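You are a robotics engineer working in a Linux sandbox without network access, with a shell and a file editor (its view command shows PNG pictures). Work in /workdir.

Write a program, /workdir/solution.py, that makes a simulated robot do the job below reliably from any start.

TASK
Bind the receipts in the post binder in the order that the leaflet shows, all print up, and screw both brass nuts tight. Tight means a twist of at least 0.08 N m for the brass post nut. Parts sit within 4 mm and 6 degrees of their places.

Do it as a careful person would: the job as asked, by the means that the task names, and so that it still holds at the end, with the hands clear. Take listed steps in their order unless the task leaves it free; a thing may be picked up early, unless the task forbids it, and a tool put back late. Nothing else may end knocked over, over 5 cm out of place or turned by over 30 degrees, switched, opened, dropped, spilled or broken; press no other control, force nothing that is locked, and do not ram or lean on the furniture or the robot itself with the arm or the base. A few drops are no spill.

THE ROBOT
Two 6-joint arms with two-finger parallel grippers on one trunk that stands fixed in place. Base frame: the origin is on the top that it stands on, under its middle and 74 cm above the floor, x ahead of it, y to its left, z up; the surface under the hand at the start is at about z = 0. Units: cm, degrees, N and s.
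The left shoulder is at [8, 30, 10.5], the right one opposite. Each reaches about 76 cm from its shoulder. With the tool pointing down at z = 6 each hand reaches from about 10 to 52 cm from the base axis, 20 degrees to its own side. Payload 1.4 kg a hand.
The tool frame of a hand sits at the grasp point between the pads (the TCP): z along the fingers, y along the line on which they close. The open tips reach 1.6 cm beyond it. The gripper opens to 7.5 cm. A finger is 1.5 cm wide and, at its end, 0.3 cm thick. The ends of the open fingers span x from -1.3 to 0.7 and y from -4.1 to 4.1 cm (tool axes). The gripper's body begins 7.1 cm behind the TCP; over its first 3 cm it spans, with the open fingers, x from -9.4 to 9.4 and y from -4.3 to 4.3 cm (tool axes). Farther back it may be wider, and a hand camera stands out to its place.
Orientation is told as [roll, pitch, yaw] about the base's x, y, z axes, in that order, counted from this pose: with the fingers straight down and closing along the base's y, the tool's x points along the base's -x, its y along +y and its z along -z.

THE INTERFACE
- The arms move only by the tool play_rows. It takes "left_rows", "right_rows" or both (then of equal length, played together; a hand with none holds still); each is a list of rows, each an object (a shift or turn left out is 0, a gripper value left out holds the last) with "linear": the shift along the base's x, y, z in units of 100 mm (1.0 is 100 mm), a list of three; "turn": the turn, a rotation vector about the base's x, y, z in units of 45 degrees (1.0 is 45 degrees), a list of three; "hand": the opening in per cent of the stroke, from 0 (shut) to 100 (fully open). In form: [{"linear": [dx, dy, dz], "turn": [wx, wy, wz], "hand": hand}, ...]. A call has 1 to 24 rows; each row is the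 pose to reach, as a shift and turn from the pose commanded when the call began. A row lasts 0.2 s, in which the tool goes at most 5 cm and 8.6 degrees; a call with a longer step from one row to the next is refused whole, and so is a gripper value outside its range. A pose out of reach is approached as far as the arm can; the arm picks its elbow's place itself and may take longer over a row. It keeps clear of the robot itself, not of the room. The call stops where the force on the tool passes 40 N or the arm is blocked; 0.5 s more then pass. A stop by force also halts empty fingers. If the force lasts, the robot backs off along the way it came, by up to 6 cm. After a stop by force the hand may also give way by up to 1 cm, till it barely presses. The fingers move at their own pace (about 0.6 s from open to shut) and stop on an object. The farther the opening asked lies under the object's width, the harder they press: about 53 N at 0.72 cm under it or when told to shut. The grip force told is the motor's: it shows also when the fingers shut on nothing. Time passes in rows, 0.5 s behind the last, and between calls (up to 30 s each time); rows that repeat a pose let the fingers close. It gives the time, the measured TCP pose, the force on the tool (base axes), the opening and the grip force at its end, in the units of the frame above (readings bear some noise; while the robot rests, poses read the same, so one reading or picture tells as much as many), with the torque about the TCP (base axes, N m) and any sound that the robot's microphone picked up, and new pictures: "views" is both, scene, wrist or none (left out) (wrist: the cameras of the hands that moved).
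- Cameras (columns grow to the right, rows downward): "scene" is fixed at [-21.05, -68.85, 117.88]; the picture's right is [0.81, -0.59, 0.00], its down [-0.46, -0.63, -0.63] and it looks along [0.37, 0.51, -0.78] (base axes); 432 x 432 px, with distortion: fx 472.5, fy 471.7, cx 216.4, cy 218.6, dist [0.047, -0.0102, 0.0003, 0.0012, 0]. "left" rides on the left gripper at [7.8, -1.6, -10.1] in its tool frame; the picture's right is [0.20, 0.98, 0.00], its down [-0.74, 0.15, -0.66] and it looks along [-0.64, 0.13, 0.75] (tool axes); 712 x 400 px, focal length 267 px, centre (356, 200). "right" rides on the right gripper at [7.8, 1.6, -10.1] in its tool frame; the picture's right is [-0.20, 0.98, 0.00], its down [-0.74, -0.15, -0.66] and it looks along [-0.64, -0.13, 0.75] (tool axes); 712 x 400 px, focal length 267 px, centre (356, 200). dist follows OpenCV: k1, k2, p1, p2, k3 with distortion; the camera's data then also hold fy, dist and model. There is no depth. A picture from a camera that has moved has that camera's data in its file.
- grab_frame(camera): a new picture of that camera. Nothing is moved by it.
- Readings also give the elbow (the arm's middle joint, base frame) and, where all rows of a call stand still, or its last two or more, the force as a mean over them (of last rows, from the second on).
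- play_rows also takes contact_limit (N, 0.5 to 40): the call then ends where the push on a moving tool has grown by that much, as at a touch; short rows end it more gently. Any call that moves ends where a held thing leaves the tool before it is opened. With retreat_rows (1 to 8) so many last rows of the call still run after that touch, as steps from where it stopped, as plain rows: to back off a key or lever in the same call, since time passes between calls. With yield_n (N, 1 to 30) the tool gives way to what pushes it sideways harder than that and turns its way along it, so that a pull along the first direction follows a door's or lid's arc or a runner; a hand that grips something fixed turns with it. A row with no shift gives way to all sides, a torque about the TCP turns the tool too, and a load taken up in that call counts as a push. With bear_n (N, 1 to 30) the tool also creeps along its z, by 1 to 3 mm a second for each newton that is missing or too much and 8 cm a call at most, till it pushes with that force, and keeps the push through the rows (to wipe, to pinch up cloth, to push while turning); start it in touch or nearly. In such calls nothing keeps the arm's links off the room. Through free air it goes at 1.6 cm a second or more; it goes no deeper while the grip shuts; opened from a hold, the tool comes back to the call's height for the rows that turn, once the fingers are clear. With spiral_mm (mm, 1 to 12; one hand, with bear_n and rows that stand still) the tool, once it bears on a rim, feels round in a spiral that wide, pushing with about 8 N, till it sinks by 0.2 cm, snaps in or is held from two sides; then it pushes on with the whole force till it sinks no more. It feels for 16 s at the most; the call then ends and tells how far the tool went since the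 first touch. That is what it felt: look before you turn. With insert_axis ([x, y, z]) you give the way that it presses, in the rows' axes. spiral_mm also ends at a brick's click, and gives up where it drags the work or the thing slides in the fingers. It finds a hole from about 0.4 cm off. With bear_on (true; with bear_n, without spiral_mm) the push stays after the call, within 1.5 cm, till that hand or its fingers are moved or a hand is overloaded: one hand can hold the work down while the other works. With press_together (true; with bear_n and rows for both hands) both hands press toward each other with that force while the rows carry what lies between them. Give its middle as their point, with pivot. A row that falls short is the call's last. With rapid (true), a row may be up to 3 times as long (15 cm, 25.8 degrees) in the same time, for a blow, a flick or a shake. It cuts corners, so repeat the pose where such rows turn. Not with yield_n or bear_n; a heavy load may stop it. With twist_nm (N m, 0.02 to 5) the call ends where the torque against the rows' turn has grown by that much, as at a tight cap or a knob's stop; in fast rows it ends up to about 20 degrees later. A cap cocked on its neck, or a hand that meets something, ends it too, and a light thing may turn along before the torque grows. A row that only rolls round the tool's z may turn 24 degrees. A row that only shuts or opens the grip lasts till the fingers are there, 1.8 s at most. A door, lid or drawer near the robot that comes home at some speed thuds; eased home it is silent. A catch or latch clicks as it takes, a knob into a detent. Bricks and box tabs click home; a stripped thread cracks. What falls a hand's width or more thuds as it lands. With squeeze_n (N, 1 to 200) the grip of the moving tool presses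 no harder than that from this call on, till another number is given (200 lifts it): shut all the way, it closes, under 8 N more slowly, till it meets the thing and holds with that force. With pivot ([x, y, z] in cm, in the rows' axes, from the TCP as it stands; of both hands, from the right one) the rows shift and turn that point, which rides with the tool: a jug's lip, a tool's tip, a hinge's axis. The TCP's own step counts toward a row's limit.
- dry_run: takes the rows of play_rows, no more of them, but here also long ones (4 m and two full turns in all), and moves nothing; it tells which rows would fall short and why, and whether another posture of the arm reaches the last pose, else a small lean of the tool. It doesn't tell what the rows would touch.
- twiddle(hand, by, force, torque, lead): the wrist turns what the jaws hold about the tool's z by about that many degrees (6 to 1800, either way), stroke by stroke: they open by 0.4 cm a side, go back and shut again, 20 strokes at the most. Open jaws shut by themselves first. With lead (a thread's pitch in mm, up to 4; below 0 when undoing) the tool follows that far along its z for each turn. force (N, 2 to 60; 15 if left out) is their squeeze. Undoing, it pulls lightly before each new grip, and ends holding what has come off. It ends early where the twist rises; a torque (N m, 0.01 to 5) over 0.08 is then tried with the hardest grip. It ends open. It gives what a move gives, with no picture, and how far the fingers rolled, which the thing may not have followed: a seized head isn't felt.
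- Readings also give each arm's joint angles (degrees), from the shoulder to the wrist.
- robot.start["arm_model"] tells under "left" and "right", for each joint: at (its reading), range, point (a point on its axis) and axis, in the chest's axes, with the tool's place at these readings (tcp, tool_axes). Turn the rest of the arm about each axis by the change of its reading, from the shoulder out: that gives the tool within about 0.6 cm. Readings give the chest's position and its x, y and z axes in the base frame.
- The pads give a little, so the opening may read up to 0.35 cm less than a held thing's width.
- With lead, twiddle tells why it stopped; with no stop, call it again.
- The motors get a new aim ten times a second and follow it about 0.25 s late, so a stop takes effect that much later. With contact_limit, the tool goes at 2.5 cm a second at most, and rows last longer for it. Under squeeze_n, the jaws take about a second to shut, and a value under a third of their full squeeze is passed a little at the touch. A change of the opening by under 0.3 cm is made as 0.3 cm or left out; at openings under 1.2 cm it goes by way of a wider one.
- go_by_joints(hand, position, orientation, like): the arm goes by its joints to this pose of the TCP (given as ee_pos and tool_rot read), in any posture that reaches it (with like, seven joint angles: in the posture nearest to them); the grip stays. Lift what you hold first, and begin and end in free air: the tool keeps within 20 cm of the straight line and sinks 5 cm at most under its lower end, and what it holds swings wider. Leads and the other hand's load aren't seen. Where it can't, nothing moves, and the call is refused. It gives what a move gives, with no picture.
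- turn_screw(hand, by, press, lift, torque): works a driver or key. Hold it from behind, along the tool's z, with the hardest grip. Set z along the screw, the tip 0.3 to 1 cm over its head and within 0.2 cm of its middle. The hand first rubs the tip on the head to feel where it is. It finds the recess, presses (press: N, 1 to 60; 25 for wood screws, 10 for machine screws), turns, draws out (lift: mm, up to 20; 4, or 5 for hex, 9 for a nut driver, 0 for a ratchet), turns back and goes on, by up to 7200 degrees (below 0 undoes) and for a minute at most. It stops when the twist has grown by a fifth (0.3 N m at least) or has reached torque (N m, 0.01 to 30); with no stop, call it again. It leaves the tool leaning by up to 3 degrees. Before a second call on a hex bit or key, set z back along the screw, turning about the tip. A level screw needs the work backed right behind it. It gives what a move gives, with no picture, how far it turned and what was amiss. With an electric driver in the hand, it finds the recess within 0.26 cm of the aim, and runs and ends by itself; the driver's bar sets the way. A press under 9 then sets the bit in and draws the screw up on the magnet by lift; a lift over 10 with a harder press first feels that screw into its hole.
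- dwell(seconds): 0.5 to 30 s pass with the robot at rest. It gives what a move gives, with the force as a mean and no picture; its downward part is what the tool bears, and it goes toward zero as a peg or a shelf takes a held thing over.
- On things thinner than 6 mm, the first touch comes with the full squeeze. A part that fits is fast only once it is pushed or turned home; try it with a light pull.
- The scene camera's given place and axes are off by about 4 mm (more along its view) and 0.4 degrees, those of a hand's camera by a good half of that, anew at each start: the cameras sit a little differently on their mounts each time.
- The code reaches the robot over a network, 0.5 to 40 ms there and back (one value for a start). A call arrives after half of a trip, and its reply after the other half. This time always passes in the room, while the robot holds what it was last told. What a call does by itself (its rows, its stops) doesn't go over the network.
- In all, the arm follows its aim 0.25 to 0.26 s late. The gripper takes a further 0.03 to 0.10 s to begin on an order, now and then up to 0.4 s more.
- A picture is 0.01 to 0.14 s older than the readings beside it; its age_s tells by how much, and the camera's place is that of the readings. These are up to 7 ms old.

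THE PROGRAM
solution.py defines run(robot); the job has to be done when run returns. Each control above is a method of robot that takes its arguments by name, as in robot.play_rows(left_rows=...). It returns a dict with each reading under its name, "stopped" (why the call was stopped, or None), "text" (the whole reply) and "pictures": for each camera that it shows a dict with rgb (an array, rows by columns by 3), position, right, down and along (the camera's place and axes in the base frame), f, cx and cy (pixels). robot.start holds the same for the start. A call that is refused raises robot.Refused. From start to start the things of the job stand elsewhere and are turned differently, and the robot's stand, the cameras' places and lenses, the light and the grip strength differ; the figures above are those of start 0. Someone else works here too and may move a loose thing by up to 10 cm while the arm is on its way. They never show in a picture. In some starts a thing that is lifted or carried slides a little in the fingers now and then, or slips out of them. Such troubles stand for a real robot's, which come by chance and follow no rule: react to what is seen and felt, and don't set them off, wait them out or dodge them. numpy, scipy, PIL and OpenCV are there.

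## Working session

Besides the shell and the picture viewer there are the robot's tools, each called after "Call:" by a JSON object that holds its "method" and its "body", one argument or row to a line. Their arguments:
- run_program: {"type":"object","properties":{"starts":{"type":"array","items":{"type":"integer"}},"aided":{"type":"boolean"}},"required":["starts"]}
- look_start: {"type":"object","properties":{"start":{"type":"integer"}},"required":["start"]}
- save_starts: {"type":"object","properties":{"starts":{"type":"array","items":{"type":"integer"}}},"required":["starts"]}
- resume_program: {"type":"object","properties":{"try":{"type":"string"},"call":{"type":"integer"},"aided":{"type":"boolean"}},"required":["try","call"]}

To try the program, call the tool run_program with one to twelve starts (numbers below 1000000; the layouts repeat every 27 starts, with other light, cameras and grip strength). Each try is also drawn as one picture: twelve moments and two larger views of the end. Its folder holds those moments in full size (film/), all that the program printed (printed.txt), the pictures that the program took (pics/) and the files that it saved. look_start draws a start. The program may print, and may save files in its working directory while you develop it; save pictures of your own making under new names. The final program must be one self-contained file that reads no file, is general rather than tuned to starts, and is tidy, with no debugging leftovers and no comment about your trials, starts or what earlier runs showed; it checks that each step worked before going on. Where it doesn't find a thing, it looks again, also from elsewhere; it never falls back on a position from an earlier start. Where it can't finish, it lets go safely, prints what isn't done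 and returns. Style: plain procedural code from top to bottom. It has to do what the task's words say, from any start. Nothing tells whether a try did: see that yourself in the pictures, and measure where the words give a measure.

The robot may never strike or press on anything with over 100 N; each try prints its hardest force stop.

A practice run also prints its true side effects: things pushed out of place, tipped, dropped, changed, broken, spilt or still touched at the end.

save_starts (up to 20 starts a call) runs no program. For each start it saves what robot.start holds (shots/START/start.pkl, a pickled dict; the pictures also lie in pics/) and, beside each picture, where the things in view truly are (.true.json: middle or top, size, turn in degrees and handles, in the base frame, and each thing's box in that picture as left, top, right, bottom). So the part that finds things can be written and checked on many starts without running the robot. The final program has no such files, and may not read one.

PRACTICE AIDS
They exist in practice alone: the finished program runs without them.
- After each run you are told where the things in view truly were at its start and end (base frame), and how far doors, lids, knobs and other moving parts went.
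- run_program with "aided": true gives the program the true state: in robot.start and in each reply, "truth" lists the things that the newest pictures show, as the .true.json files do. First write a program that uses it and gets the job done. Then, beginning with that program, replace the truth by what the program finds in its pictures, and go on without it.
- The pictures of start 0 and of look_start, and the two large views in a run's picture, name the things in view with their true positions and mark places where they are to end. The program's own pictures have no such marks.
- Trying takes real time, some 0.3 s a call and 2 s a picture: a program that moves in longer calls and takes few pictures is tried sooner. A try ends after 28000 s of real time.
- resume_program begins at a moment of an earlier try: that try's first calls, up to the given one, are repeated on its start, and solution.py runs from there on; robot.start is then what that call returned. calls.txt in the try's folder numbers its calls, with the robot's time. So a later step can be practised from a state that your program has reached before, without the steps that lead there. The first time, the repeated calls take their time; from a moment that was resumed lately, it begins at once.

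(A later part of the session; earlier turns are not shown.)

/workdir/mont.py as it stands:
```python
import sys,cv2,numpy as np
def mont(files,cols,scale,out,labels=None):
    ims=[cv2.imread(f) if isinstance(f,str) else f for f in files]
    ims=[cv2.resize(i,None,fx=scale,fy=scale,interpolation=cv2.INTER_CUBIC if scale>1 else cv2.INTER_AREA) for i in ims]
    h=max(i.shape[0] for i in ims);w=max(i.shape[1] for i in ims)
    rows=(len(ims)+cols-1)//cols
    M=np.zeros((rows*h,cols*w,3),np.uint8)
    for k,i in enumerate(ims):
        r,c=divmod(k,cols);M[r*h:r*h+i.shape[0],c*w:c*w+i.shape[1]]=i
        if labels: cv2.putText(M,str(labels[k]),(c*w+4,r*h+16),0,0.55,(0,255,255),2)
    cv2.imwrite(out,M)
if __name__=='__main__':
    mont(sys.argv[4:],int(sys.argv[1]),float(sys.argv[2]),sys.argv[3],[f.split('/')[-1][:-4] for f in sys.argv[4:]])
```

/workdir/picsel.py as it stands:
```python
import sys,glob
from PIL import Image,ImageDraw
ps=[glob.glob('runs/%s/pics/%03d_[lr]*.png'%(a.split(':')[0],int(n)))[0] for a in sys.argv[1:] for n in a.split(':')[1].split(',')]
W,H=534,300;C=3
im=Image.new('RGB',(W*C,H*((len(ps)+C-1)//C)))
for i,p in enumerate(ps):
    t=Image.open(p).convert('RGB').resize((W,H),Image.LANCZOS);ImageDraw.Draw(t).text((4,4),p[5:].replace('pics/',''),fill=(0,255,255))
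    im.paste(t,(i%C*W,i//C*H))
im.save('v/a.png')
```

View /workdir/v/b.png

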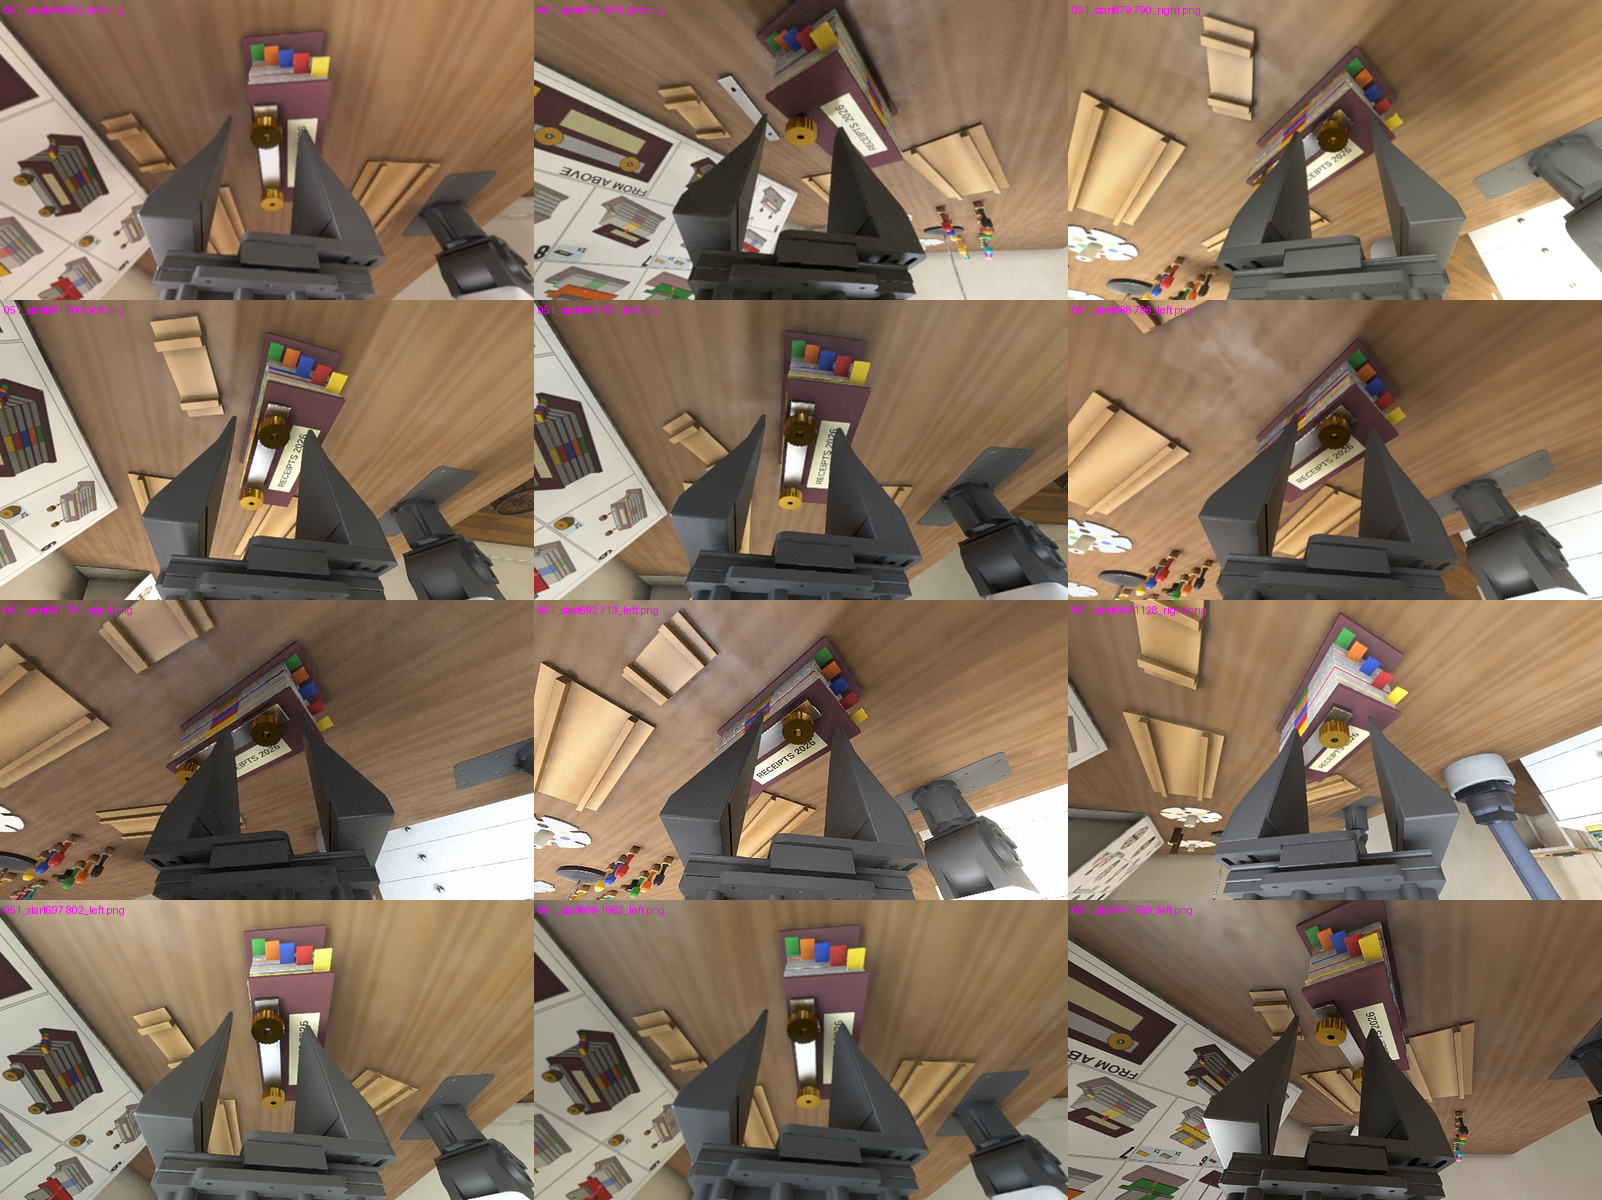

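```bash
cd /workdir && python3 picsel.py 051_start675:528,531,535,546,552,554,558,560,563,565,568,575; cat runs/051_start675/printed.txt | head -20; ls runs/051_start675/pics | grep png | awk -F_ '$1>=520 && $1<=640' | tr '\n' ' '
```

```text
green bundle - it is not where it was
strip - a move was stopped
first nut - the binder is not to be seen
first nut - the first nut is not to be found
first nut - the first nut is not to be found
first nut - it is not to be seen on its post
first nut - it is not to be seen on its post
first nut - it is not to be seen on its post
first nut - it is not to be seen on its post
first nut - it is not to be seen on its post
first nut - it is not to be seen on its post
first nut - it is not to be seen on its post
second nut - it is not to be seen on its post
second nut - it is not to be seen on its post
second nut - it is not to be seen on its post
second nut - it is not to be seen on its post
second nut - the second nut is not to be found
second nut - the second nut is not to be found
second nut - it is not to be seen on its post
Not done: first nut is not tight
522_left.png 528_right.png 531_right.png 535_right.png 546_left.png 552_right.png 554_right.png 558_right.png 560_right.png 563_right.png 565_right.png 568_right.png 575_right.png 577_right.png 581_right.png 583_right.png 586_right.png 590_right.png 594_right.png 597_right.png 613_right.png 619_left.png 621_left.png 624_left.png 627_left.png 630_left.png 632_left.png 635_left.png 637_left.png 639_left.png 
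```

View /workdir/v/a.png

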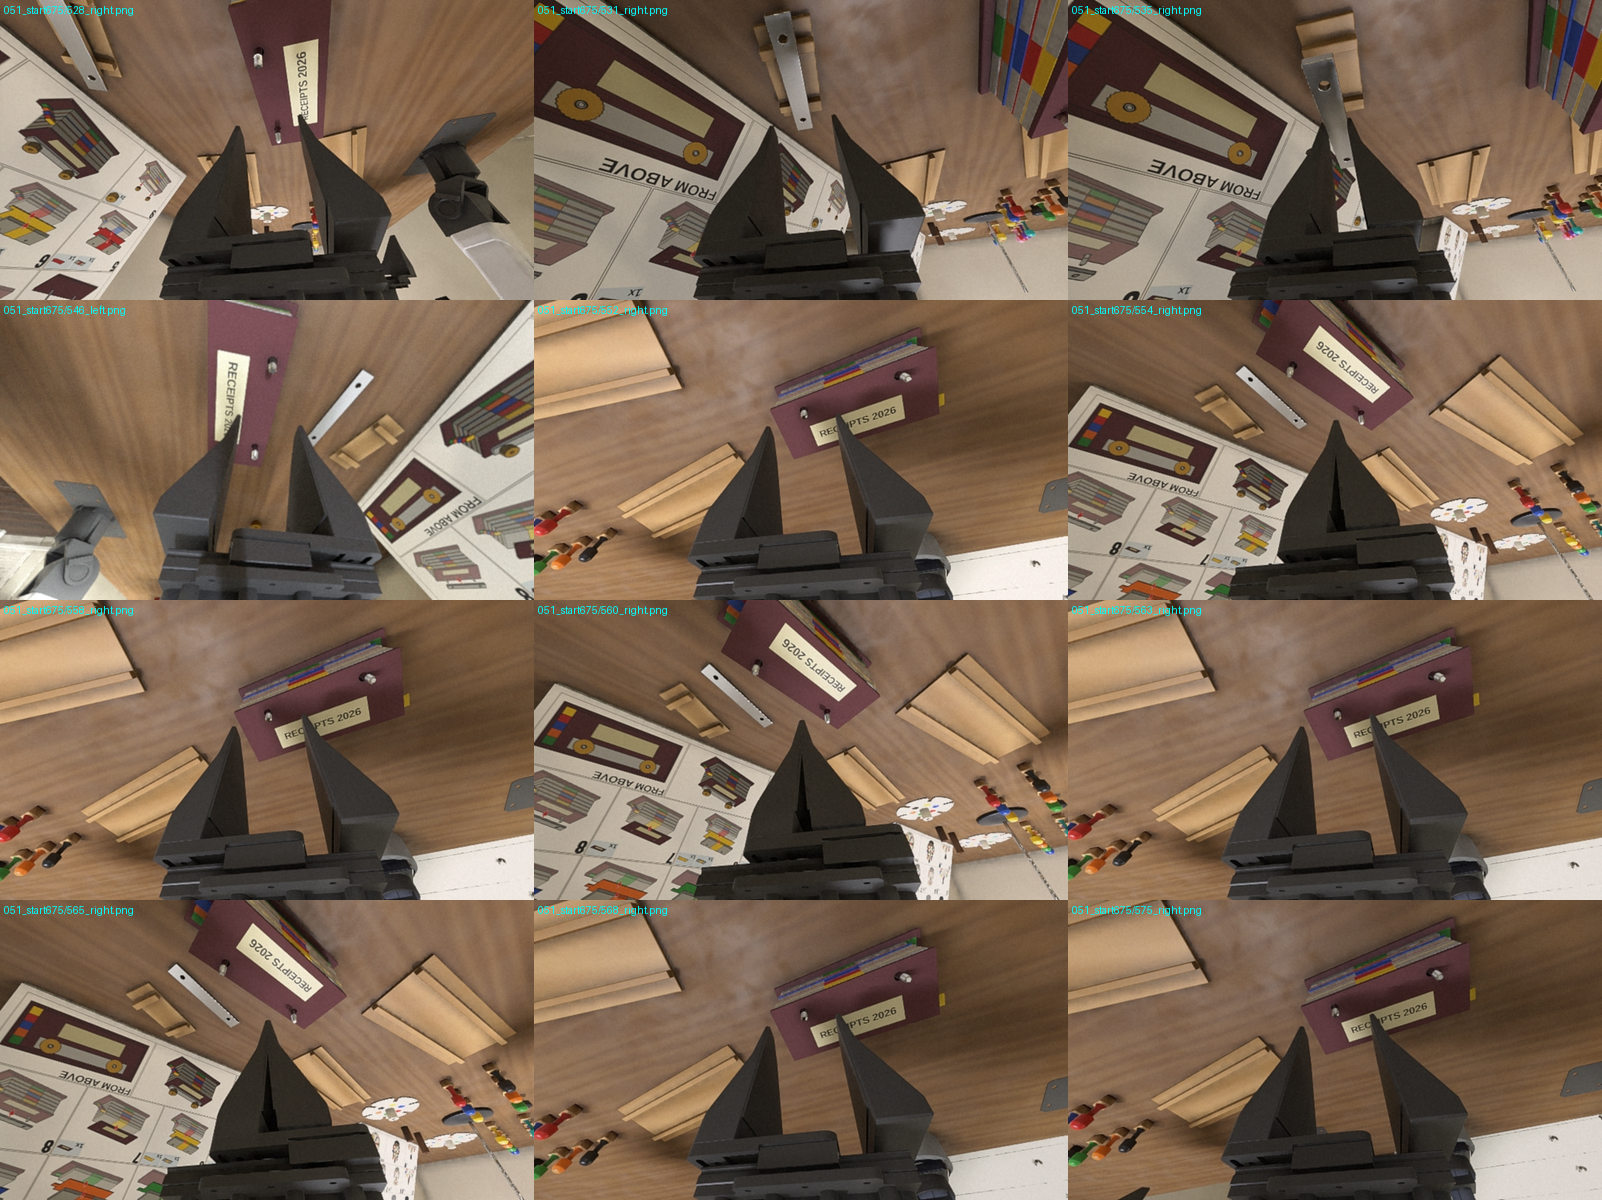

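```bash
cd /workdir && wc -l src/*.py && cat src/e_task.py | sed -n 1,330p
```

```text
  258 src/a_core.py
  484 src/b_vision.py
  186 src/c_find.py
  376 src/d_plan.py
  661 src/e_task.py
 1965 total


# ---------------------------------------------------------------- picking up and laying down

def over(hand, tool, height):
    """The pose so far above this one, leaning if it has to."""
    pose = leaned(hand, shift(z=height) @ tool)
    if pose is None:
        raise Trouble("a pose is out of reach")
    return pose


def ahead_of(hand, pose):
    """The pose a little higher from which the approach to this one begins."""
    return forward(hand, reaching(hand, pose) - RUN_UP * [0, 1, 0.5, 0, 0, 0] + arms[hand]["offset"])


def locate(hand, name):
    """Looks at a thing from well above, and notes its pose."""
    seen = find_again(look_at(hand, things[name][:3, 3]), name, 14)
    if seen is None:
        for doubtful in [other for other in things if other != "board" and apart(things[other], things[name]) < 5]:
            lose(doubtful, things[doubtful])
        raise Trouble("it is not where it was")
    things[name] = seen


def close_in(hand, name, grip):
    """Goes over a thing and looks until its pose is known from near by.  Gives the tool's pose on it."""
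    for _ in range(5):
        cost, pose = way_to_take(hand, name, grip, margin=0, least=1, slack=1.5)
        if cost == np.inf:
            raise Trouble("another grip is needed")
        above = over(hand, pose @ grip, 4.5)
        travel(hand, ahead_of(hand, above), opening_for(name))
        approach(hand, reaching(hand, above), learn=0.7)
        seen = find_again(look(hand), name, 8)
        note("close", name, seen, things[name])
        if seen is None:
            locate(hand, name)
            travel(hand, ahead_of(hand, above), opening_for(name))
        things[name] = seen = min(alike(name, things[name] if seen is None else seen), key=lambda one: abs(wrap(yaw_of(one) - yaw_of(pose))))
        if np.linalg.norm((seen - pose)[:3, 3]) < 1.3 and strain(hand, name, seen[None], grip, least=1, slack=1.5)[0] < np.inf:
            return seen @ grip
    raise Trouble("its place is not clear")


def has_hold(hand, name):
    """Whether the fingers press, and are as far apart as they are on this thing."""
    width = shape_of(name)["size"][1]
    return width - 0.5 < arms[hand]["width"] < width * 1.15 + 0.1 and arms[hand]["squeeze"] > 5


def pick(hand, name, grip):
    """Takes a thing with this grip and lifts it a little."""
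    arm = arms[hand]
    room["trying"] = (name, hand, grip)
    tool = close_in(hand, name, grip)
    pose = tool @ inverse(grip)
    held_off = max(shape_of(name)["depth"] - pose[2, 3], 0)  # by the table, at a thin thing that lies on it
    bias = arm["bias"]
    for _ in range(3):
        approach(hand, reaching(hand, tool), learn=0 if held_off else 0.4)
        too_high = (tool_pose(hand) - tool)[2, 3] - held_off
        if -0.19 - held_off < too_high < 0.1:
            break
    if too_high > (0.7 if name in NUTS else 0.4):
        note("gripped", name, tool, hand)
        arm["bias"] = bias
        raise Trouble("the fingers do not get down beside it")
    set_fingers(hand, 0)
    note("gripped", name, tool, hand)
    if not has_hold(hand, name):
        raise Trouble("the fingers missed it")
    squared = pose @ shift(x=grip[0, 3]) @ turn(z=wrap(2 * yaw_of(grip)) / 2) @ shift(x=-grip[0, 3])  # by the fingers, if taken askew
    arm["holds"], arm["grasped"], arm["took at"] = name, inverse(tool_pose(hand)) @ squared, tool_pose(hand)
    room["moved"].add(name)
    lose(name, pose)
    slide(hand, over(hand, tool, 4.5))
    see_held(hand, look(hand))


def check_hold(hand):
    if not has_hold(hand, arms[hand]["holds"]):
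        raise Trouble("it slipped out of the fingers")


def see_held(hand, view):
    """Measures how the held thing sits in the fingers, where it may have slid.  False if the picture does not tell."""
    arm = arms[hand]
    check_hold(hand)
    name, expected, fits = arm["holds"], tool_pose(hand) @ arm["grasped"], []
    spread = [0.3, 0.3, 0.3, 2, 2, 0.1] if name in NUTS else [1, 0.3, 0.35, 2, 4, 3]
    for slid in (0, -0.3, 0.3) if name in NUTS else (0, -0.9, 0.9, -1.8, 1.8):
        fits.append(fit(view, shape_of(name), expected @ shift(x=slid), spread))
        if fits[-1]["agree"] > 0.9:
            break
    fits.append(fit(view, shape_of(name), expected, spread, ()))
    found = max(fits, key=lambda one: one["agree"] - 0.3 * (name in NUTS) * np.linalg.norm((one["pose"] - expected)[:3, 3]))
    if name == "strip":
        holes = find_rounds(view, found["pose"], shape_of(name)["holes"], [(0, 0.33)], 2.0)
        found = fit(view, shape_of(name), expected, spread, (4,), holes) if len(holes) == 2 else found
    note("held", name, found, expected)
    if found["agree"] >= 0.6:
        arm["grasped"] = inverse(tool_pose(hand)) @ found["pose"]
    return found["agree"] >= 0.6


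def fingertip_depth(hand):
    """How far the fingertips reach below the bottom of what they hold, if they do."""
    arm = arms[hand]
    tips = carry(inverse(arm["grasped"]), [(-0.95, 0, FINGER_END), (0.55, 0, FINGER_END)])
    return max(-tips[:, 2].min() - shape_of(arm["holds"])["size"][2], 0)


def lay_down(hand, tool):
    """Takes the tool to a pose at which what it holds lies on the table or on a rest, and lets go."""
    arm = arms[hand]
    name, above = arm["holds"], over(hand, tool, 4.5)
    travel(hand, above)
    check_hold(hand)
    approach(hand, reaching(hand, tool), learn=0)
    set_fingers(hand, opening_for(name))
    pose = tool @ arm["grasped"]
    arm["holds"], things[name] = None, levelled(pose, min(lying_heights(kind_of(name)), key=lambda top: abs(top + 0.3 - pose[2, 3])))
    slide(hand, above)


def relay(name, hand, grip, spot):
    """Moves a thing to a spot from which it is easier to take, if a look at that spot shows it to be bare."""
    view, points = look_at(hand, spot[:3, 3]), carry(spot, footprint(name))
    take_stock(view)
    for other in [other for other in things if other != "board" and gap_to(points, things[other], other) < 4]:
        seen = find_again(view, other, 3)
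        things[other] = things[other] if seen is None else seen
    clutter = clutter_at(view, name, spot)
    note("relay", name, hand, grip, spot, len(clutter))
    if len(clutter) > 8:
        room["clutter"] += list(clutter[::8])
        return
    pick(hand, name, grip)
    room["clutter"].append(spot[:3, 3])
    lay_down(hand, shift(z=fingertip_depth(hand)) @ spot @ inverse(arms[hand]["grasped"]))
    room["clutter"].clear()


def is_wedged(name):
    """Whether a thing lies so close between an arm's foot and the binder that a high stack would bar the way to it."""
    if name not in things or "board" not in things:
        return False
    to_shoulder = min(bearing_of(hand, things[name][:3, 3])[1] for hand in SIDE)
    return to_shoulder < 14.2 and gap_to(carry(things[name], footprint(name)), things["board"], "board") < 6


def move_out(name):
    """Moves a thing to where it will be easy to take when its turn comes."""
    grips = grips_for_binder(name)
    cost, *plan = plan_relay(name, grips) if grips else (np.inf,)
    if cost < np.inf:
        relay(name, *plan)


def draw_in(name):
    """Draws a thing that lies too far off for any grip nearer, with the shut fingers behind it."""
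    hand = nearest_hand(things[name][:3, 3])
    locate(hand, name)
    pose, (length, width, _) = things[name], shape_of(name)["size"]
    away = np.sign(pose[:2, 1] @ (pose[:2, 3] - shoulder_of(hand)))
    way, hooks = shift(*pose[:3, 1] * away * -10), []
    for along, lean in itertools.product(np.linspace(-0.38, 0.38, 5) * length, range(0, 44, 2)):
        behind = carry(pose, [along, away * (width / 2 + 2.4), 0])
        hook = facing(hand, *bearing_of(hand, behind), 0.75 * np.sin(np.radians(lean)), lean) @ shift(-FINGER_MIDDLE, 0, -FINGER_END)
        body = carry(hook, gripper(0))
        if leeway(joints_for(hand, shift(z=2) @ hook)) > 1 and is_clear(body, floor=-3) and carry(hook, WRIST_MOTOR)[0] < SILL:
            hooks.append((lean + 2 * abs(along) + 10 * max(4 - leaflet_gap(body), 0), hook))
    if not hooks:
        raise Trouble("it is out of reach")
    hook = min(hooks, key=lambda choice: choice[0])[1]
    note("draw in", name, hook, way)
    travel(hand, over(hand, hook, 4), opening=0)
    lose(name, way @ pose)
    slide(hand, shift(z=-0.2) @ hook, step=0.8)
    slide(hand, way @ shift(z=-0.2) @ hook, step=0.7)
    slide(hand, shift(*pose[:3, 1] * away * 2) @ way @ shift(z=4) @ hook)


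# ---------------------------------------------------------------- the binder

HOVER = 0.6  # the gap between a thing and the studs before it is dipped onto them
STUD_MIDDLES = POSTS + [0, 0, POST_TOP - BOARD_TOP - 0.4]
STUD_RINGS = [(-0.45, 0.25), (0.3, 0.25), (0.4, 0.17)]  # a stud's radius at heights above its middle
CAPTURE = 0.055  # about how far off a hole may be and still go down its post
DRIFT = 0.07  # how far a dip takes the tool towards the shoulder
GIVE = 0.07  # how far the tool seems to sink in a dip that ends on a stud's tip
ERRORS = np.array(list(itertools.product(np.arange(-0.45, 0.46, 0.03), repeat=2)))


def view_past(view, shape, pose):
    """The view without the part that a thing at this pose hides."""
    length, width, height = shape["size"]
    corners = [(x * (length / 2 + 0.3), y * (width / 2 + 0.3), z) for x in (-1, 1) for y in (-1, 1) for z in (0.2, -height)]
    border = cv2.convexHull(np.int32(np.clip(pixels(view, carry(pose, corners)), -999, 1999)))
    return dict(view, clear=cv2.fillConvexPoly(view["clear"].copy(), border, 0))


def see_top(view, guess, names):
    """The binder's pose and the studs that show, if the picture shows the topmost sheet of these things on the posts; else None."""
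    sheets = [name for name in names if kind_of(name) not in METAL_KINDS]
    top = sheets[-1] if sheets else "board"
    shape, height = shape_of(top), sum(shape_of(name)["size"][2] for name in sheets)
    expected, spread = levelled(guess, BOARD_TOP + height), [1, 1, 0.6, 2, 2, 5]
    beside = [expected @ shift(y=aside) for aside in (-1.2, 1.2)]
    for rough in [expected] + candidates(view, shape, expected[2, 3], expected[:3, 3], 13, 2) + beside:
        if abs(wrap(yaw_of(rough) - yaw_of(guess))) > 90:
            rough = turned_round(shape, rough)
        open_view = view_past(view, SHAPES["strip"], rough @ shift(0, 1.7, 0.5)) if "strip" in names else view
        found = fit_closely(open_view, shape, rough, spread, (0, -0.35, 0.35))
        bare = [middle for middle, nut in zip(STUD_MIDDLES, NUTS) if nut not in names]
        studs = find_rounds(view, found["pose"] @ shift(z=-height), bare, STUD_RINGS, 0.7 if sheets else 1.3)
        for _ in range(0 if sheets else 2):
            found = fit(view, shape, rough, spread, anchors=studs)
            studs = find_rounds(view, found["pose"], bare, STUD_RINGS, 1.0)
        note("top", top, found, expected)
        if not may_show_colour(open_view, shape, found["pose"]) and not (NUTS[0] in names and found["agree"] > 0.9):
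            continue
        if found["agree"] < 0.7 or found["seen"] < 0.3 or "bundle" in top and not may_be(view, found, top):
            continue
        if learn_offsets(view, found, BOARD_TOP + height):
            return levelled(found["pose"], found["pose"][2, 3] - height), studs
    return None, []


def see_binder(view, guess, names):
    """The binder's exact pose, if the picture shows it with these things on the posts; else None."""
    binder, studs = see_top(view, guess, names)
    if binder is None or len(studs) < (0 if "strip" in names else 1 if names else 2):
        return None
    if studs:
        middles, seen = map(np.array, zip(*studs))
        step = solve(lambda change: 2 * (pixels(view, carry(binder @ nudge(change), middles)) - seen).ravel(), np.zeros(6),
                     [0.2, 0.2, 0.1, 0.01, 0.01, 1.0 if len(studs) == 2 else 0.2], scale=5)[0]
        note("studs", "", (seen - pixels(view, carry(binder, middles))).ravel(), step[[0, 1, 2, 5]])
        binder = binder @ nudge(step)
    if "strip" in names:
        newest = names[-1] in NUTS and names[-1] not in tight
        return binder if shows_strip(view, binder) and (not newest or shows_nut(view, binder, names[-1])) else None
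    return binder


def shows_strip(view, binder):
    """Whether the picture shows the strip on the posts: lying on the cover, or caught on the posts' shoulders."""
    seated = binder @ shift(0, 1.7, sum(shape_of(name)["size"][2] for name in STACK))
    fits = [fit(view, dict(SHAPES["strip"], holes=[]), seated @ shift(z=z), [0.1, 0.1, 0.1, 1, 2, 1], (3,)) for z in (0, 0.8)]
    note("top", "strip", max(fits, key=lambda one: one["agree"]), seated)
    return max(found["agree"] for found in fits) > 0.4


def shows_nut(view, binder, name):
    """Whether the picture shows a nut on its post, at any height."""
    post = binder @ shift(*POSTS[NUTS.index(name)])
    heights = np.linspace(stack_height() + 1.3, seat_of(name)[2, 3] + 0.4, 4)
    fits = [fit(view, SHAPES["nut"], post @ shift(z=z), [0.15, 0.15, 0.3, 1, 1, 0.1], (4,)) for z in heights]
    note("top", name, max(fits, key=lambda one: one["agree"]), post)
    return max(found["agree"] for found in fits) > 0.55


def keep_station(hand, binder):
    """Notes the binder's pose together with the arm's corrections, which hold best round there."""
    arm = arms[hand]
    arm["binder"] = things["board"] = binder
    arm["station"] = {key: arm[key] for key in ("offset", "doubt", "seen_at", "bias")}


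def find_binder(hand, names):
    """The binder's rough pose, sought from well above and from several sides; None unless it bears just these things."""
    for aside in (0, -8, 8):
        view = look_at(hand, things["board"][:3, 3] + [0, aside, 0], BOARD_TOP + stack_height())
        arms[hand]["doubt"] = arms[hand]["doubt"] + np.eye(6) * 0.3 ** 2
        binder = see_top(view, things["board"], names)[0]
        if binder is not None:
            return binder
    return None


def measure_binder(hand, tool, opening, names):
    """Measures the binder with the empty hand at this pose in the binder's frame.  False unless it bears just these things."""
    arm = arms[hand]
    make_way_for(hand)
    arm.update(arm.get("station", {}))
    binder = arm["binder"] if "binder" in arm and apart(arm["binder"], things["board"]) < 3.5 else None
    for _ in range(4):
        binder = find_binder(hand, names) if binder is None else binder
        if binder is None:
            if not names:
                lose("board", things["board"])
            return False
        pose = over(hand, binder @ tool, 0)
        travel(hand, ahead_of(hand, pose), opening)
        approach(hand, reaching(hand, pose))
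        seen = see_binder(look(hand), binder, names)
        if seen is not None:
            keep_station(hand, seen)
            if np.linalg.norm((seen - binder)[:3, 3]) < 1.0:
                return True
        binder = seen
    return False


def sunk_below(hand, pose):
    """How far below this pose the held thing is."""
    return (pose - tool_pose(hand) @ arms[hand]["grasped"])[2, 3]


def nearness(offset, spread):
    return np.exp(-((ERRORS - offset) ** 2).sum(axis=1) / (2 * spread ** 2))


def dip_onto_studs(hand, touching, belief):
    """Aims the held thing where it is likeliest to go onto the studs, and dips it.  Gives how far off it was aimed.

    The belief tells for each of the ERRORS how likely it is that the thing has to be aimed that far off."""
    arm = arms[hand]
    holes = np.zeros((1, 3)) if arm["holds"] in NUTS else shape_of(arm["holds"])["holes"]
    chances = np.array([belief @ nearness(error, CAPTURE) for error in ERRORS])
    q = reaching(hand, shift(*ERRORS[chances.argmax()]) @ touching @ inverse(arm["grasped"]))
    for _ in range(4):
        approach(hand, q - shoulder_turn(hand, q, HOVER), learn=0.4)
        gap = -sunk_below(hand, touching)
        landing = forward(hand, arm["q"] + arm["offset"] + shoulder_turn(hand, arm["q"], gap)) @ arm["grasped"]
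        offset = (carry(landing, holes) - carry(touching, holes))[:, :2].mean(axis=0)
```

```bash
cd /workdir && sed -n 330,661p src/e_task.py
```

```text
        offset = (carry(landing, holes) - carry(touching, holes))[:, :2].mean(axis=0)
        if gap > 0.2 and belief @ nearness(offset, CAPTURE) > 0.55 * chances.max():
            break
    check_hold(hand)
    dip(hand, gap + (1.2 if arm["holds"] in NUTS else 1.0))
    note("dip", arm["holds"], offset, arm["aim off"], gap, sunk_below(hand, touching), hand)
    return offset


def lift_off_studs(hand, touching):
    for _ in range(3):
        if sunk_below(hand, touching) > -0.9:
            dip(hand, -sunk_below(hand, touching) - 1.8)


def press_past_shoulders(hand, touching):
    """Presses a thing that is on the studs harder and harder, until it slips over the shoulders of the posts."""
    name, first = arms[hand]["holds"], sunk_below(hand, touching)
    for depth in (1.2, 2.3):
        dip(hand, depth)
        note("press", name, depth, sunk_below(hand, touching))
        if sunk_below(hand, touching) - first > min(0.8, rise_to_tips(name) - 1.0):
            return True
    return name == "strip"


def shows_studs(hand):
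    """Whether the studs show above the held thing's holes."""
    arm, view = arms[hand], look(hand)
    see_held(hand, view)
    studs = carry(tool_pose(hand) @ arm["grasped"], shape_of(arm["holds"])["holes"])
    studs[:, 2] = carry(arm["binder"], STUD_MIDDLES)[:, 2]
    return len(find_rounds(view, np.eye(4), studs, STUD_RINGS, 0.7, least=0.28)) > 0


def thread_sheet(hand, touching):
    """Gets the held thing's holes over the posts, trying about until it sinks."""
    arm = arms[hand]
    spread = 0.09 if arm["holds"] == "strip" else 0.06
    belief = nearness(arm["aim off"], spread) + 0.03 * nearness(arm["aim off"], 0.18)
    for number in range(10):
        if not see_held(hand, look(hand)) and (number == 0 or arm["holds"] != "strip"):
            raise Trouble("it is not to be seen in the fingers")
        offset = dip_onto_studs(hand, touching, belief)
        on_studs = sunk_below(hand, touching) > 0.55
        if on_studs and press_past_shoulders(hand, touching):
            if not shows_studs(hand):
                raise Trouble("it went down beside the posts")
            arm["aim off"] = 0.65 * arm["aim off"] + 0.35 * offset
            return
        belief = belief * (1 - 0.75 * nearness(offset, CAPTURE)) * (1 if on_studs else 1 - 0.8 * nearness(offset, 0.12))
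        lift_off_studs(hand, touching)
    raise Trouble("the holes do not find the studs")


def feel_for_tip(hand, touching):
    """Touches the stud's tip with the held nut's hub, on either side of its hole.

    This tells how far the nut is from the camera, which the picture leaves in doubt."""
    arm, depths = arms[hand], []
    for aside in (0.3, -0.3):
        dip_onto_studs(hand, touching, nearness(arm["aim off"] + aside * tool_pose(hand)[:2, 1], 0.09))
        depths.append(sunk_below(hand, touching) - GIVE)
        lift_off_studs(hand, touching)
    if max(depths) > 0.7 or np.ptp(depths) > 0.22:
        raise Trouble("it is not over the stud")
    sight = (arm["grasped"] - arm["mount"])[:3, 3]
    arm["grasped"] = shift(*sight * np.mean(depths) / (tool_pose(hand)[2, :3] @ sight)) @ arm["grasped"]


def thread_nut(hand, touching):
    """Tries about with the held nut until it sinks below the stud's tip just as far as to the thread."""
    arm = arms[hand]
    if not see_held(hand, look(hand)):
        raise Trouble("it is not to be seen in the fingers")
    feel_for_tip(hand, touching)
    belief = nearness(arm["aim off"], 0.09) + 0.1 * nearness(arm["aim off"], 0.2)
    for _ in range(12):
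        offset = dip_onto_studs(hand, touching, belief)
        below_tip = sunk_below(hand, touching) - GIVE
        if 0.3 < below_tip < 0.53:
            return
        lift_off_studs(hand, touching)
        if abs(below_tip) > 0.15:
            feel_for_tip(hand, touching)
        else:
            belief = belief * (1 - 0.85 * nearness(offset, 0.09))
    raise Trouble("it does not find the stud")


def thread(hand, seat):
    """Carries the held thing to the binder and gets it onto the studs."""
    arm = arms[hand]
    arm.update(arm["station"])
    touching = arm["binder"] @ seat @ shift(z=rise_to_tips(arm["holds"]))
    arm.setdefault("aim off", DRIFT * turn(z=bearing_of(hand, touching[:3, 3])[0])[:2, 0])
    travel(hand, over(hand, touching @ inverse(arm["grasped"]), HOVER + 1.7))
    (thread_nut if arm["holds"] in NUTS else thread_sheet)(hand, touching)


def jostle(hand):
    """Pushes the strip to and fro between the loosened fingers, so that it can't stay caught on the shoulders of the posts."""
    set_fingers(hand, shape_of("strip")["size"][1] + 0.5)
    middle = tool_pose(hand)
    for aside in (0.55, -0.55, 0.55, -0.55, 0):
        slide(hand, middle @ shift(y=aside), step=0.25)


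def lower(hand, seat):
    """Carries the held thing down the posts, lets go and rises again."""
    arm = arms[hand]
    name, depth = arm["holds"], fingertip_depth(hand)
    tool = arm["binder"] @ seat @ shift(z=depth + 0.2 if depth > 0 else -0.1) @ inverse(arm["grasped"])
    depth_of_posts = -carry(inverse(tool) @ arm["binder"], POSTS + [0, 0, POST_TOP - BOARD_TOP])[:, 2].min()
    if name not in NUTS:
        slide(hand, shift(z=max(depth_of_posts - 6.5, 0)) @ tool, step=0.8)
    note("lowered", name, tool)
    if name == "strip":
        jostle(hand)
    set_fingers(hand, opening_for(name))
    arm["holds"] = None
    lose(name, arm["binder"])
    slide(hand, over(hand, tool, rise_to_tips(name) + HOVER + 0.8))


def press_down(hand, name):
    """Pushes a thing that may have stuck on the posts down to its seat, with the shut fingers between them."""
    grip = grip_on(name, 90, 0) @ shift(z=-shape_of(name)["depth"])
    poses = arms[hand]["binder"] @ shift(0, 1.7, seat_of(name)[2, 3]) @ np.array([turn(), turn(z=180)])
    tool = max(poses @ grip, key=lambda pose: leeway(joints_for(hand, pose)))
    above = over(hand, tool, rise_to_tips(name) + 1.5)
    travel(hand, above, opening=0)
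    slide(hand, over(hand, tool, 0), step=0.6)
    dip(hand, 2.3)
    note("pressed down", name, hand, tool)
    slide(hand, above)


def viewpoint_for(name, grip, seat):
    return seat @ shift(z=rise_to_tips(name) + HOVER + 0.8) @ grip


def is_seated(name, hand, grip, seat):
    """Whether a thing that was let go at the binder is in its place there.  If it is not, it is pushed down once."""
    if measure_binder(hand, viewpoint_for(name, grip, seat), opening_for(name), bound + [name]):
        return True
    if name in NUTS or room.pop("let go", None) != name:
        return False
    press_down(hand, name)
    return is_seated(name, hand, grip, seat)


def bind(name):
    """Takes a thing one step towards its place on the posts."""
    seek("board")
    grips = grips_for_binder(name)
    if not grips:
        raise Trouble("the binder is out of reach")
    if name not in things and name in room["moved"] and np.linalg.norm(likely_place(name) - things["board"][:2, 3]) < 7:
        room["trying"] = (name, *grips[0][1:3])
        if is_seated(name, *grips[0][1:]):
            bound.append(name)
            return
    seek(name)
    cost, hand, grip, seat = plan_binding(name, grips)
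    plan = plan_relay(name, grips) if cost > grips[0][0] + RELAY + 9 else (np.inf,)
    if plan[0] < cost:
        relay(name, *plan[1:])
    elif cost == np.inf:
        draw_in(name)
    else:
        note("plan", name, hand, grip, seat)
        room["trying"] = (name, hand, grip)
        if not measure_binder(hand, viewpoint_for(name, grip, seat), opening_for(name), bound):
            raise Trouble("the binder is not to be seen")
        pick(hand, name, grip)
        thread(hand, seat)
        lower(hand, seat)
        room["let go"] = name
        binder = see_binder(look(hand), arms[hand]["binder"], bound + [name])
        if binder is not None:
            keep_station(hand, binder)
            bound.append(name)


# ---------------------------------------------------------------- the nuts

PITCH = 0.08
# The squeeze in N and the twist in N m with which a nut is run down, and with which it is tightened.
# The second twist is well above what counts as tight, and less than it takes to turn the binder.
RUNNING, TIGHTENING = (20, 0.08), (27, 0.12)
THREAD_TURNS = 4.5  # a nut that resists sooner than this is not at its seat


def plan_strokes(name):
    """The hand and the grip that turn a nut furthest at a stroke, and the nut's yaws through that stroke."""
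    yaws, plans = np.arange(360, -360, -6), []
    for hand, lean in itertools.product(SIDE, (0, 16, 32)):
        centre, grip = (arms[hand].get("binder", things["board"]) @ seat_of(name))[:3, 3], grip_on(name, 0, lean)
        costs = strain(hand, name, np.array([lying(*centre, yaw) for yaw in yaws]), grip, lifts=(-0.5, 2), at_binder=True, least=4)
        for span in np.split(np.arange(len(yaws)), np.flatnonzero(np.isinf(costs))):
            if len(span) > 5:
                plans.append((costs[span[1:]].mean() - len(span) + lean + setbacks(name, hand, grip) / 3, hand, grip, yaws[span[1:]]))
    if not plans:
        raise Trouble("it is out of reach")
    return min(plans, key=lambda plan: plan[0])[1:]


def centre_on_nut(hand, grip, centre, yaw):
    """Brings the open fingers round a nut on its post, by looking at it.  Gives the middle of its top."""
    approach(hand, reaching(hand, lying(*centre, yaw) @ grip), learn=0.4)
    found = fit(look(hand), SHAPES["nut"], shift(*centre), [0.4, 0.4, 0.3, 1, 1, 0.1], (8, 5))
    note("top", "first nut", found, shift(*centre))
    if found["agree"] < 0.5:
        raise Trouble("it is not to be seen on its post")
    tool = lying(*found["pose"][:3, 3], yaw) @ grip
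    for _ in range(3):
        if np.abs(tool_pose(hand) - tool)[:3, 3].max() > 0.2:
            approach(hand, reaching(hand, tool), learn=0.4)
    return found["pose"][:3, 3]


def tighten(name):
    """Screws a nut down stroke by stroke, until it has several times stood firm against short and slow strokes."""
    hand, grip, yaws = plan_strokes(name)
    arm, room["trying"] = arms[hand], (name, hand, grip)
    seat = seat_of(name) @ turn(z=np.median(yaws) - yaw_of(things["board"]))
    if not measure_binder(hand, viewpoint_for(name, grip, seat), opening_for(name), bound):
        if measure_binder(hand, viewpoint_for(name, grip, seat), opening_for(name), bound[:-1]):
            bound.pop()
        raise Trouble("it is not to be seen on its post")
    centre = (arm["binder"] @ seat_of(name))[:3, 3]
    travel(hand, lying(*centre, yaws[0]) @ shift(z=2) @ grip, 5.0)
    stops, resisted = 0, False
    for _ in range(3000 // (6 * len(yaws)) + 18):
        squeeze, twist = TIGHTENING if resisted else RUNNING
        centre = centre_on_nut(hand, grip, centre, yaws[0])
        set_fingers(hand, 0, squeeze)
        if not has_hold(hand, name):
            raise Trouble("the fingers missed it")
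        turned = -np.arange(2.5, 31, 2.5) if resisted else yaws[1:] - yaws[0]
        stroke = [reaching(hand, lying(*centre, yaws[0] + angle) @ shift(z=PITCH * angle / 360) @ grip) for angle in turned]
        follow(hand, stroke, twist_nm=twist)
        reached = np.abs(np.array(stroke) - arm["q"]).sum(axis=1).argmin()
        room["turns"][name] -= turned[reached] / 360
        stops = stops + 1 if "torque" in arm["stopped by"] else stops if resisted else 0
        resisted = "torque" in arm["stopped by"]
        note("stroke", name, hand, stops, centre, stroke)
        set_fingers(hand, 5.0)
        if stops >= 3 and room["turns"][name] > THREAD_TURNS:
            tight.append(name)
            return slide(hand, over(hand, tool_pose(hand), 3.5))
        follow(hand, [reaching(hand, lying(*centre, yaws[0] + angle) @ shift(z=0.3) @ grip) for angle in turned[reached::-1]])
    raise Trouble("it does not get tight")


# ---------------------------------------------------------------- the job

def recover():
    """After trouble: lifts the hands clear, and puts what a hand still holds back where it took it."""
    room["failed"].append(room.pop("trying", (None,) * 3))
    for hand, arm in arms.items():
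        name = arm["holds"]
        if name is not None and not has_hold(hand, name):
            lose(name, tool_pose(hand))
            arm["holds"] = name = None
        if name is None and arm["width"] > 0.5:
            set_fingers(hand, min(arm["width"] + 1.7, 7.5))
        if leeway(arm["q"]) < 2:
            follow(hand, [np.clip(arm["q"], LIMITS[:, 0] + 4, LIMITS[:, 1] - 4)])
        at_posts = not is_clear(carry(tool_pose(hand), gripper()) - [0, 0, 1], floor=-3)
        slide(hand, over(hand, tool_pose(hand), max((12 if at_posts else 7) - tool_pose(hand)[2, 3], 0)))
        if name is not None:
            lay_down(hand, shift(z=0.1) @ arm["took at"])


def prepare(robot):
    start_arms(robot)
    room.update({"moved": set(), "rests": {}, "clutter": [], "lost at": {}, "hints": [], "failed": [], "vain searches": [],
                 "turns": dict.fromkeys(NUTS, 0.0)})
    for hand in SIDE:
        learn_mount(hand, robot.start["pictures"][hand])
        take_stock(make_view(hand, robot.start["pictures"][hand]))


def stand_ready():
    for hand in SIDE:
        slide(hand, leaned(hand, shift(z=3) @ tool_pose(hand)))
        travel(hand, forward(hand, raised(hand, arms[hand]["q"], CRUISE + 1, 19) + arms[hand]["offset"]))


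def attempt(step, *arguments):
    """Takes a step.  If it goes wrong, says so and brings the hands back into order."""
    try:
        step(*arguments)
        room.pop("trying", None)
    except (Trouble, room["robot"].Refused) as trouble:
        print(*arguments, "-", trouble)
        note("TROUBLE", *arguments[:1] or [""], str(trouble))
        for _ in range(3):
            try:
                return recover()
            except (Trouble, room["robot"].Refused) as further:
                print("while clearing up -", further)
                note("TROUBLE", "recover", str(further))


def withdraw():
    """Takes both hands well clear of the binder."""
    for hand in SIDE:
        make_way_for(other_than(hand))


def run(robot):
    prepare(robot)
    attempt(stand_ready)
    attempt(survey, ["board"])
    attempt(survey, missing(), 16)
    for name in STACK + NUTS:
        for _ in range(12):
            if name not in (tight if name in NUTS else bound) and max(map(room["vain searches"].count, ("board", name))) < 3:
                note("checkpoint", name)
                attempt(tighten if name in bound else bind, name)
        if name not in bound:
            break
        for later in 3 * STACK[5:] if len(bound) == 2 else ():
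            if is_wedged(later):
                attempt(move_out, later)
    attempt(withdraw)
    undone = [name + " is not on the posts" for name in STACK + NUTS if name not in bound]
    undone += [name + " is not tight" for name in NUTS if name in bound and name not in tight]
    print("Not done: " + "; ".join(undone) if undone else "The receipts are bound and both nuts are tight.")
```

```bash
cd /workdir && sed -n 535,556p runs/051_start675/calls.txt | cut -c1-220; ls runs/051_start675 runs/051_start675/pics | head -20; cat runs/051_start675/pics/546_left.json 2>/dev/null | head -30
```

```text
535 946.0 s play_rows
536 948.6 s play_rows
537 948.6 s grab_frame
538 951.3 s play_rows
539 952.7 s play_rows
540 954.3 s play_rows
541 954.3 s grab_frame
542 959.9 s play_rows
543 962.4 s play_rows
544 962.5 s grab_frame
545 965.2 s play_rows
546 967.0 s play_rows
547 968.7 s play_rows
548 971.3 s play_rows
549 973.0 s play_rows
550 974.8 s play_rows
551 977.4 s play_rows
552 979.9 s play_rows
553 981.7 s play_rows
554 983.4 s play_rows
555 986.0 s play_rows
556 987.7 s play_rows
runs/051_start675:
calls.txt
film
film.png
pics
printed.txt
solution.py

runs/051_start675/pics:
000_left.json
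000_left.png
000_right.json
000_right.png
000_scene.json
000_scene.png
010_left.json
010_left.png
013_left.json
013_left.png
016_left.json
{"position": [32.28, 11.49, 20.78], "right": [0.9735, 0.2264, -0.032], "down": [0.1852, -0.6986, 0.6911], "along": [0.1342, -0.6788, -0.722], "f": 266.7, "cx": 356.0, "cy": 200.0, "age_s": 0.136}
```

```bash
cd /workdir && cat dv.py | head -80; echo ------; cat t74.py; echo -----; cat t69.py; ls runs | grep -E '^03[0-9]' | tr '\n' ' '
```

```text
import importlib.util,pickle,sys,glob,json,numpy as np,cv2,types,time,os
np.set_printoptions(precision=2,suppress=True,linewidth=200)
S=types.ModuleType('S')
exec(compile(''.join(open(f).read() for f in sorted(glob.glob('/workdir/src/[a-y]_*.py'))),'sol','exec'),S.__dict__)
S.note=lambda *a:None
from mont import mont
def dots(im,view,P,col=(255,255,0),sc=1,o=(0,0)):
    for u in S.pixels(view,P):
        if abs(u).max()<2000: cv2.circle(im,tuple(np.int32(((u-o+.5)*sc-.5)*8)),5,col,-1,cv2.LINE_AA,3)
def draw(im,view,shape,pose,col=(255,255,0),sc=1,o=(0,0)):
    p,_=S.outline(shape,S.carry(S.inverse(pose),view['pose'][:3,3]),'both')
    if len(shape['holes']): p=np.vstack([p,S.hole_rims(shape)[0]])
    dots(im,view,S.carry(pose,p),col,sc,o)
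def bgr(view): return np.uint8(np.clip(view['rgb'][...,::-1],0,255)).copy()
def crop(v,x0,y0,x1,y1,sc): return cv2.resize(v['raw'][y0:y1,x0:x1,::-1],None,fx=sc,fy=sc,interpolation=cv2.INTER_CUBIC)
def views_of(run,want=lambda e:True):
    d=glob.glob(f'/workdir/runs/{run}*')[0]
    L=pickle.load(open(d+'/log.pkl','rb'))
    fs=sorted((f for f in glob.glob(d+'/pics/*.png') if not os.path.basename(f).startswith('000')),key=lambda f:int(os.path.basename(f).split('_')[0]))
    S.start_arms(types.SimpleNamespace(start=pickle.load(open('/workdir/shots/0/start.pkl','rb'))))
    for e,f in zip(L,fs[len(fs)-len(L):] if len(fs)>=len(L) and len(L)%10 else fs):
        if not want(e): continue
        a=S.arms[e['hand']];a.update({k:e[k] for k in('q','offset','doubt','width','holds','grasped')})
        a['mount']=e.get('mount',a['mount']);S.things.clear();S.things.update(e['things']);S.bound[:]=e['bound']
        pic=json.load(open(f[:-4]+'.json'));pic['rgb']=cv2.imread(f)[...,::-1]
        v=S.make_view(e['hand'],pic);v['log']=e;v['raw']=pic['rgb'];v['file']=f
        yield v
------
from dv import *
ims=[]
for arg in sys.argv[1:]:
    run,ns=arg.split(':');ns=[int(x) for x in ns.split(',')]
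    for v in views_of(run if '_' in run else '033_start'+run,lambda e:e['n'] in ns):
        im=cv2.resize(v['raw'][...,::-1],None,fx=.66,fy=.66,interpolation=cv2.INTER_AREA);cv2.putText(im,'%s %d %s'%(run[-3:],v['log']['n'],v['log']['tag']),(2,12),0,.5,(255,0,0));ims.append(im)
mont(ims,3,1,'v/a.png')
-----
from dv import *
# crops around the true place of a thing: name run:n,n ...
name=(sys.argv+[""])[1];tn={'board':'binder back board','cover':'binder front cover','strip':'steel clamp strip'}.get(name,name.replace(' card',' tab card').replace(' bundle',' banded receipt bundle'))
def true_pose(t,kind):
    p=S.lying(*t['centre'][:2],t['foot_top_z'][1],t['yaw'])
    return p@S.shift(x=-0.7) if 'card' in kind else p
if __name__=='__main__':
  ims=[]
  for arg in sys.argv[2:]:
    run,ns=arg.split(':');ns=[int(x) for x in ns.split(',')]
    for v in views_of(run if '_' in run else '033_start'+run,lambda e:e['n'] in ns):
        t=v['log']['truth'][tn];u=S.pixels(v,np.array(t['centre'],float));x0=int(np.clip(u[0]-130,0,452));y0=int(np.clip(u[1]-100,0,200))
        im=crop(v,x0,y0,x0+260,y0+200,1.3);cv2.putText(im,'%s %d %s'%(run[-3:],v['log']['n'],v['log']['tag']),(2,12),0,.5,(255,0,0));ims.append(im)
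  mont(ims,4,1,'v/a.png')
030_start61 031_start55 031_start56 031_start57 031_start60 031_start63 031_start65 031_start68 031_start71 031_start77 031_start78 031_start81 031_start86 032_start86 033_start216 033_start218 033_start219 033_start221 033_start222 033_start227 033_start229 033_start230 033_start233 033_start239 033_start240 033_start241 034_start274 034_start278 034_start280 034_start282 034_start285 034_start286 034_start288 034_start289 034_start290 034_start291 034_start292 034_start296 035_start282 036_start282 036_start291 036_start292 036_start297 036_start301 036_start303 036_start307 036_start308 036_start310 036_start314 036_start320 036_start322 037_start307 037_start325 037_start326 037_start327 037_start329 037_start331 037_start332 037_start333 037_start338 037_start339 037_start342 037_start344 038_start333 038_start338 038_start345 038_start346 038_start347 038_start348 038_start349 038_start350 038_start352 038_start355 038_start357 038_start358 039_start347 
```

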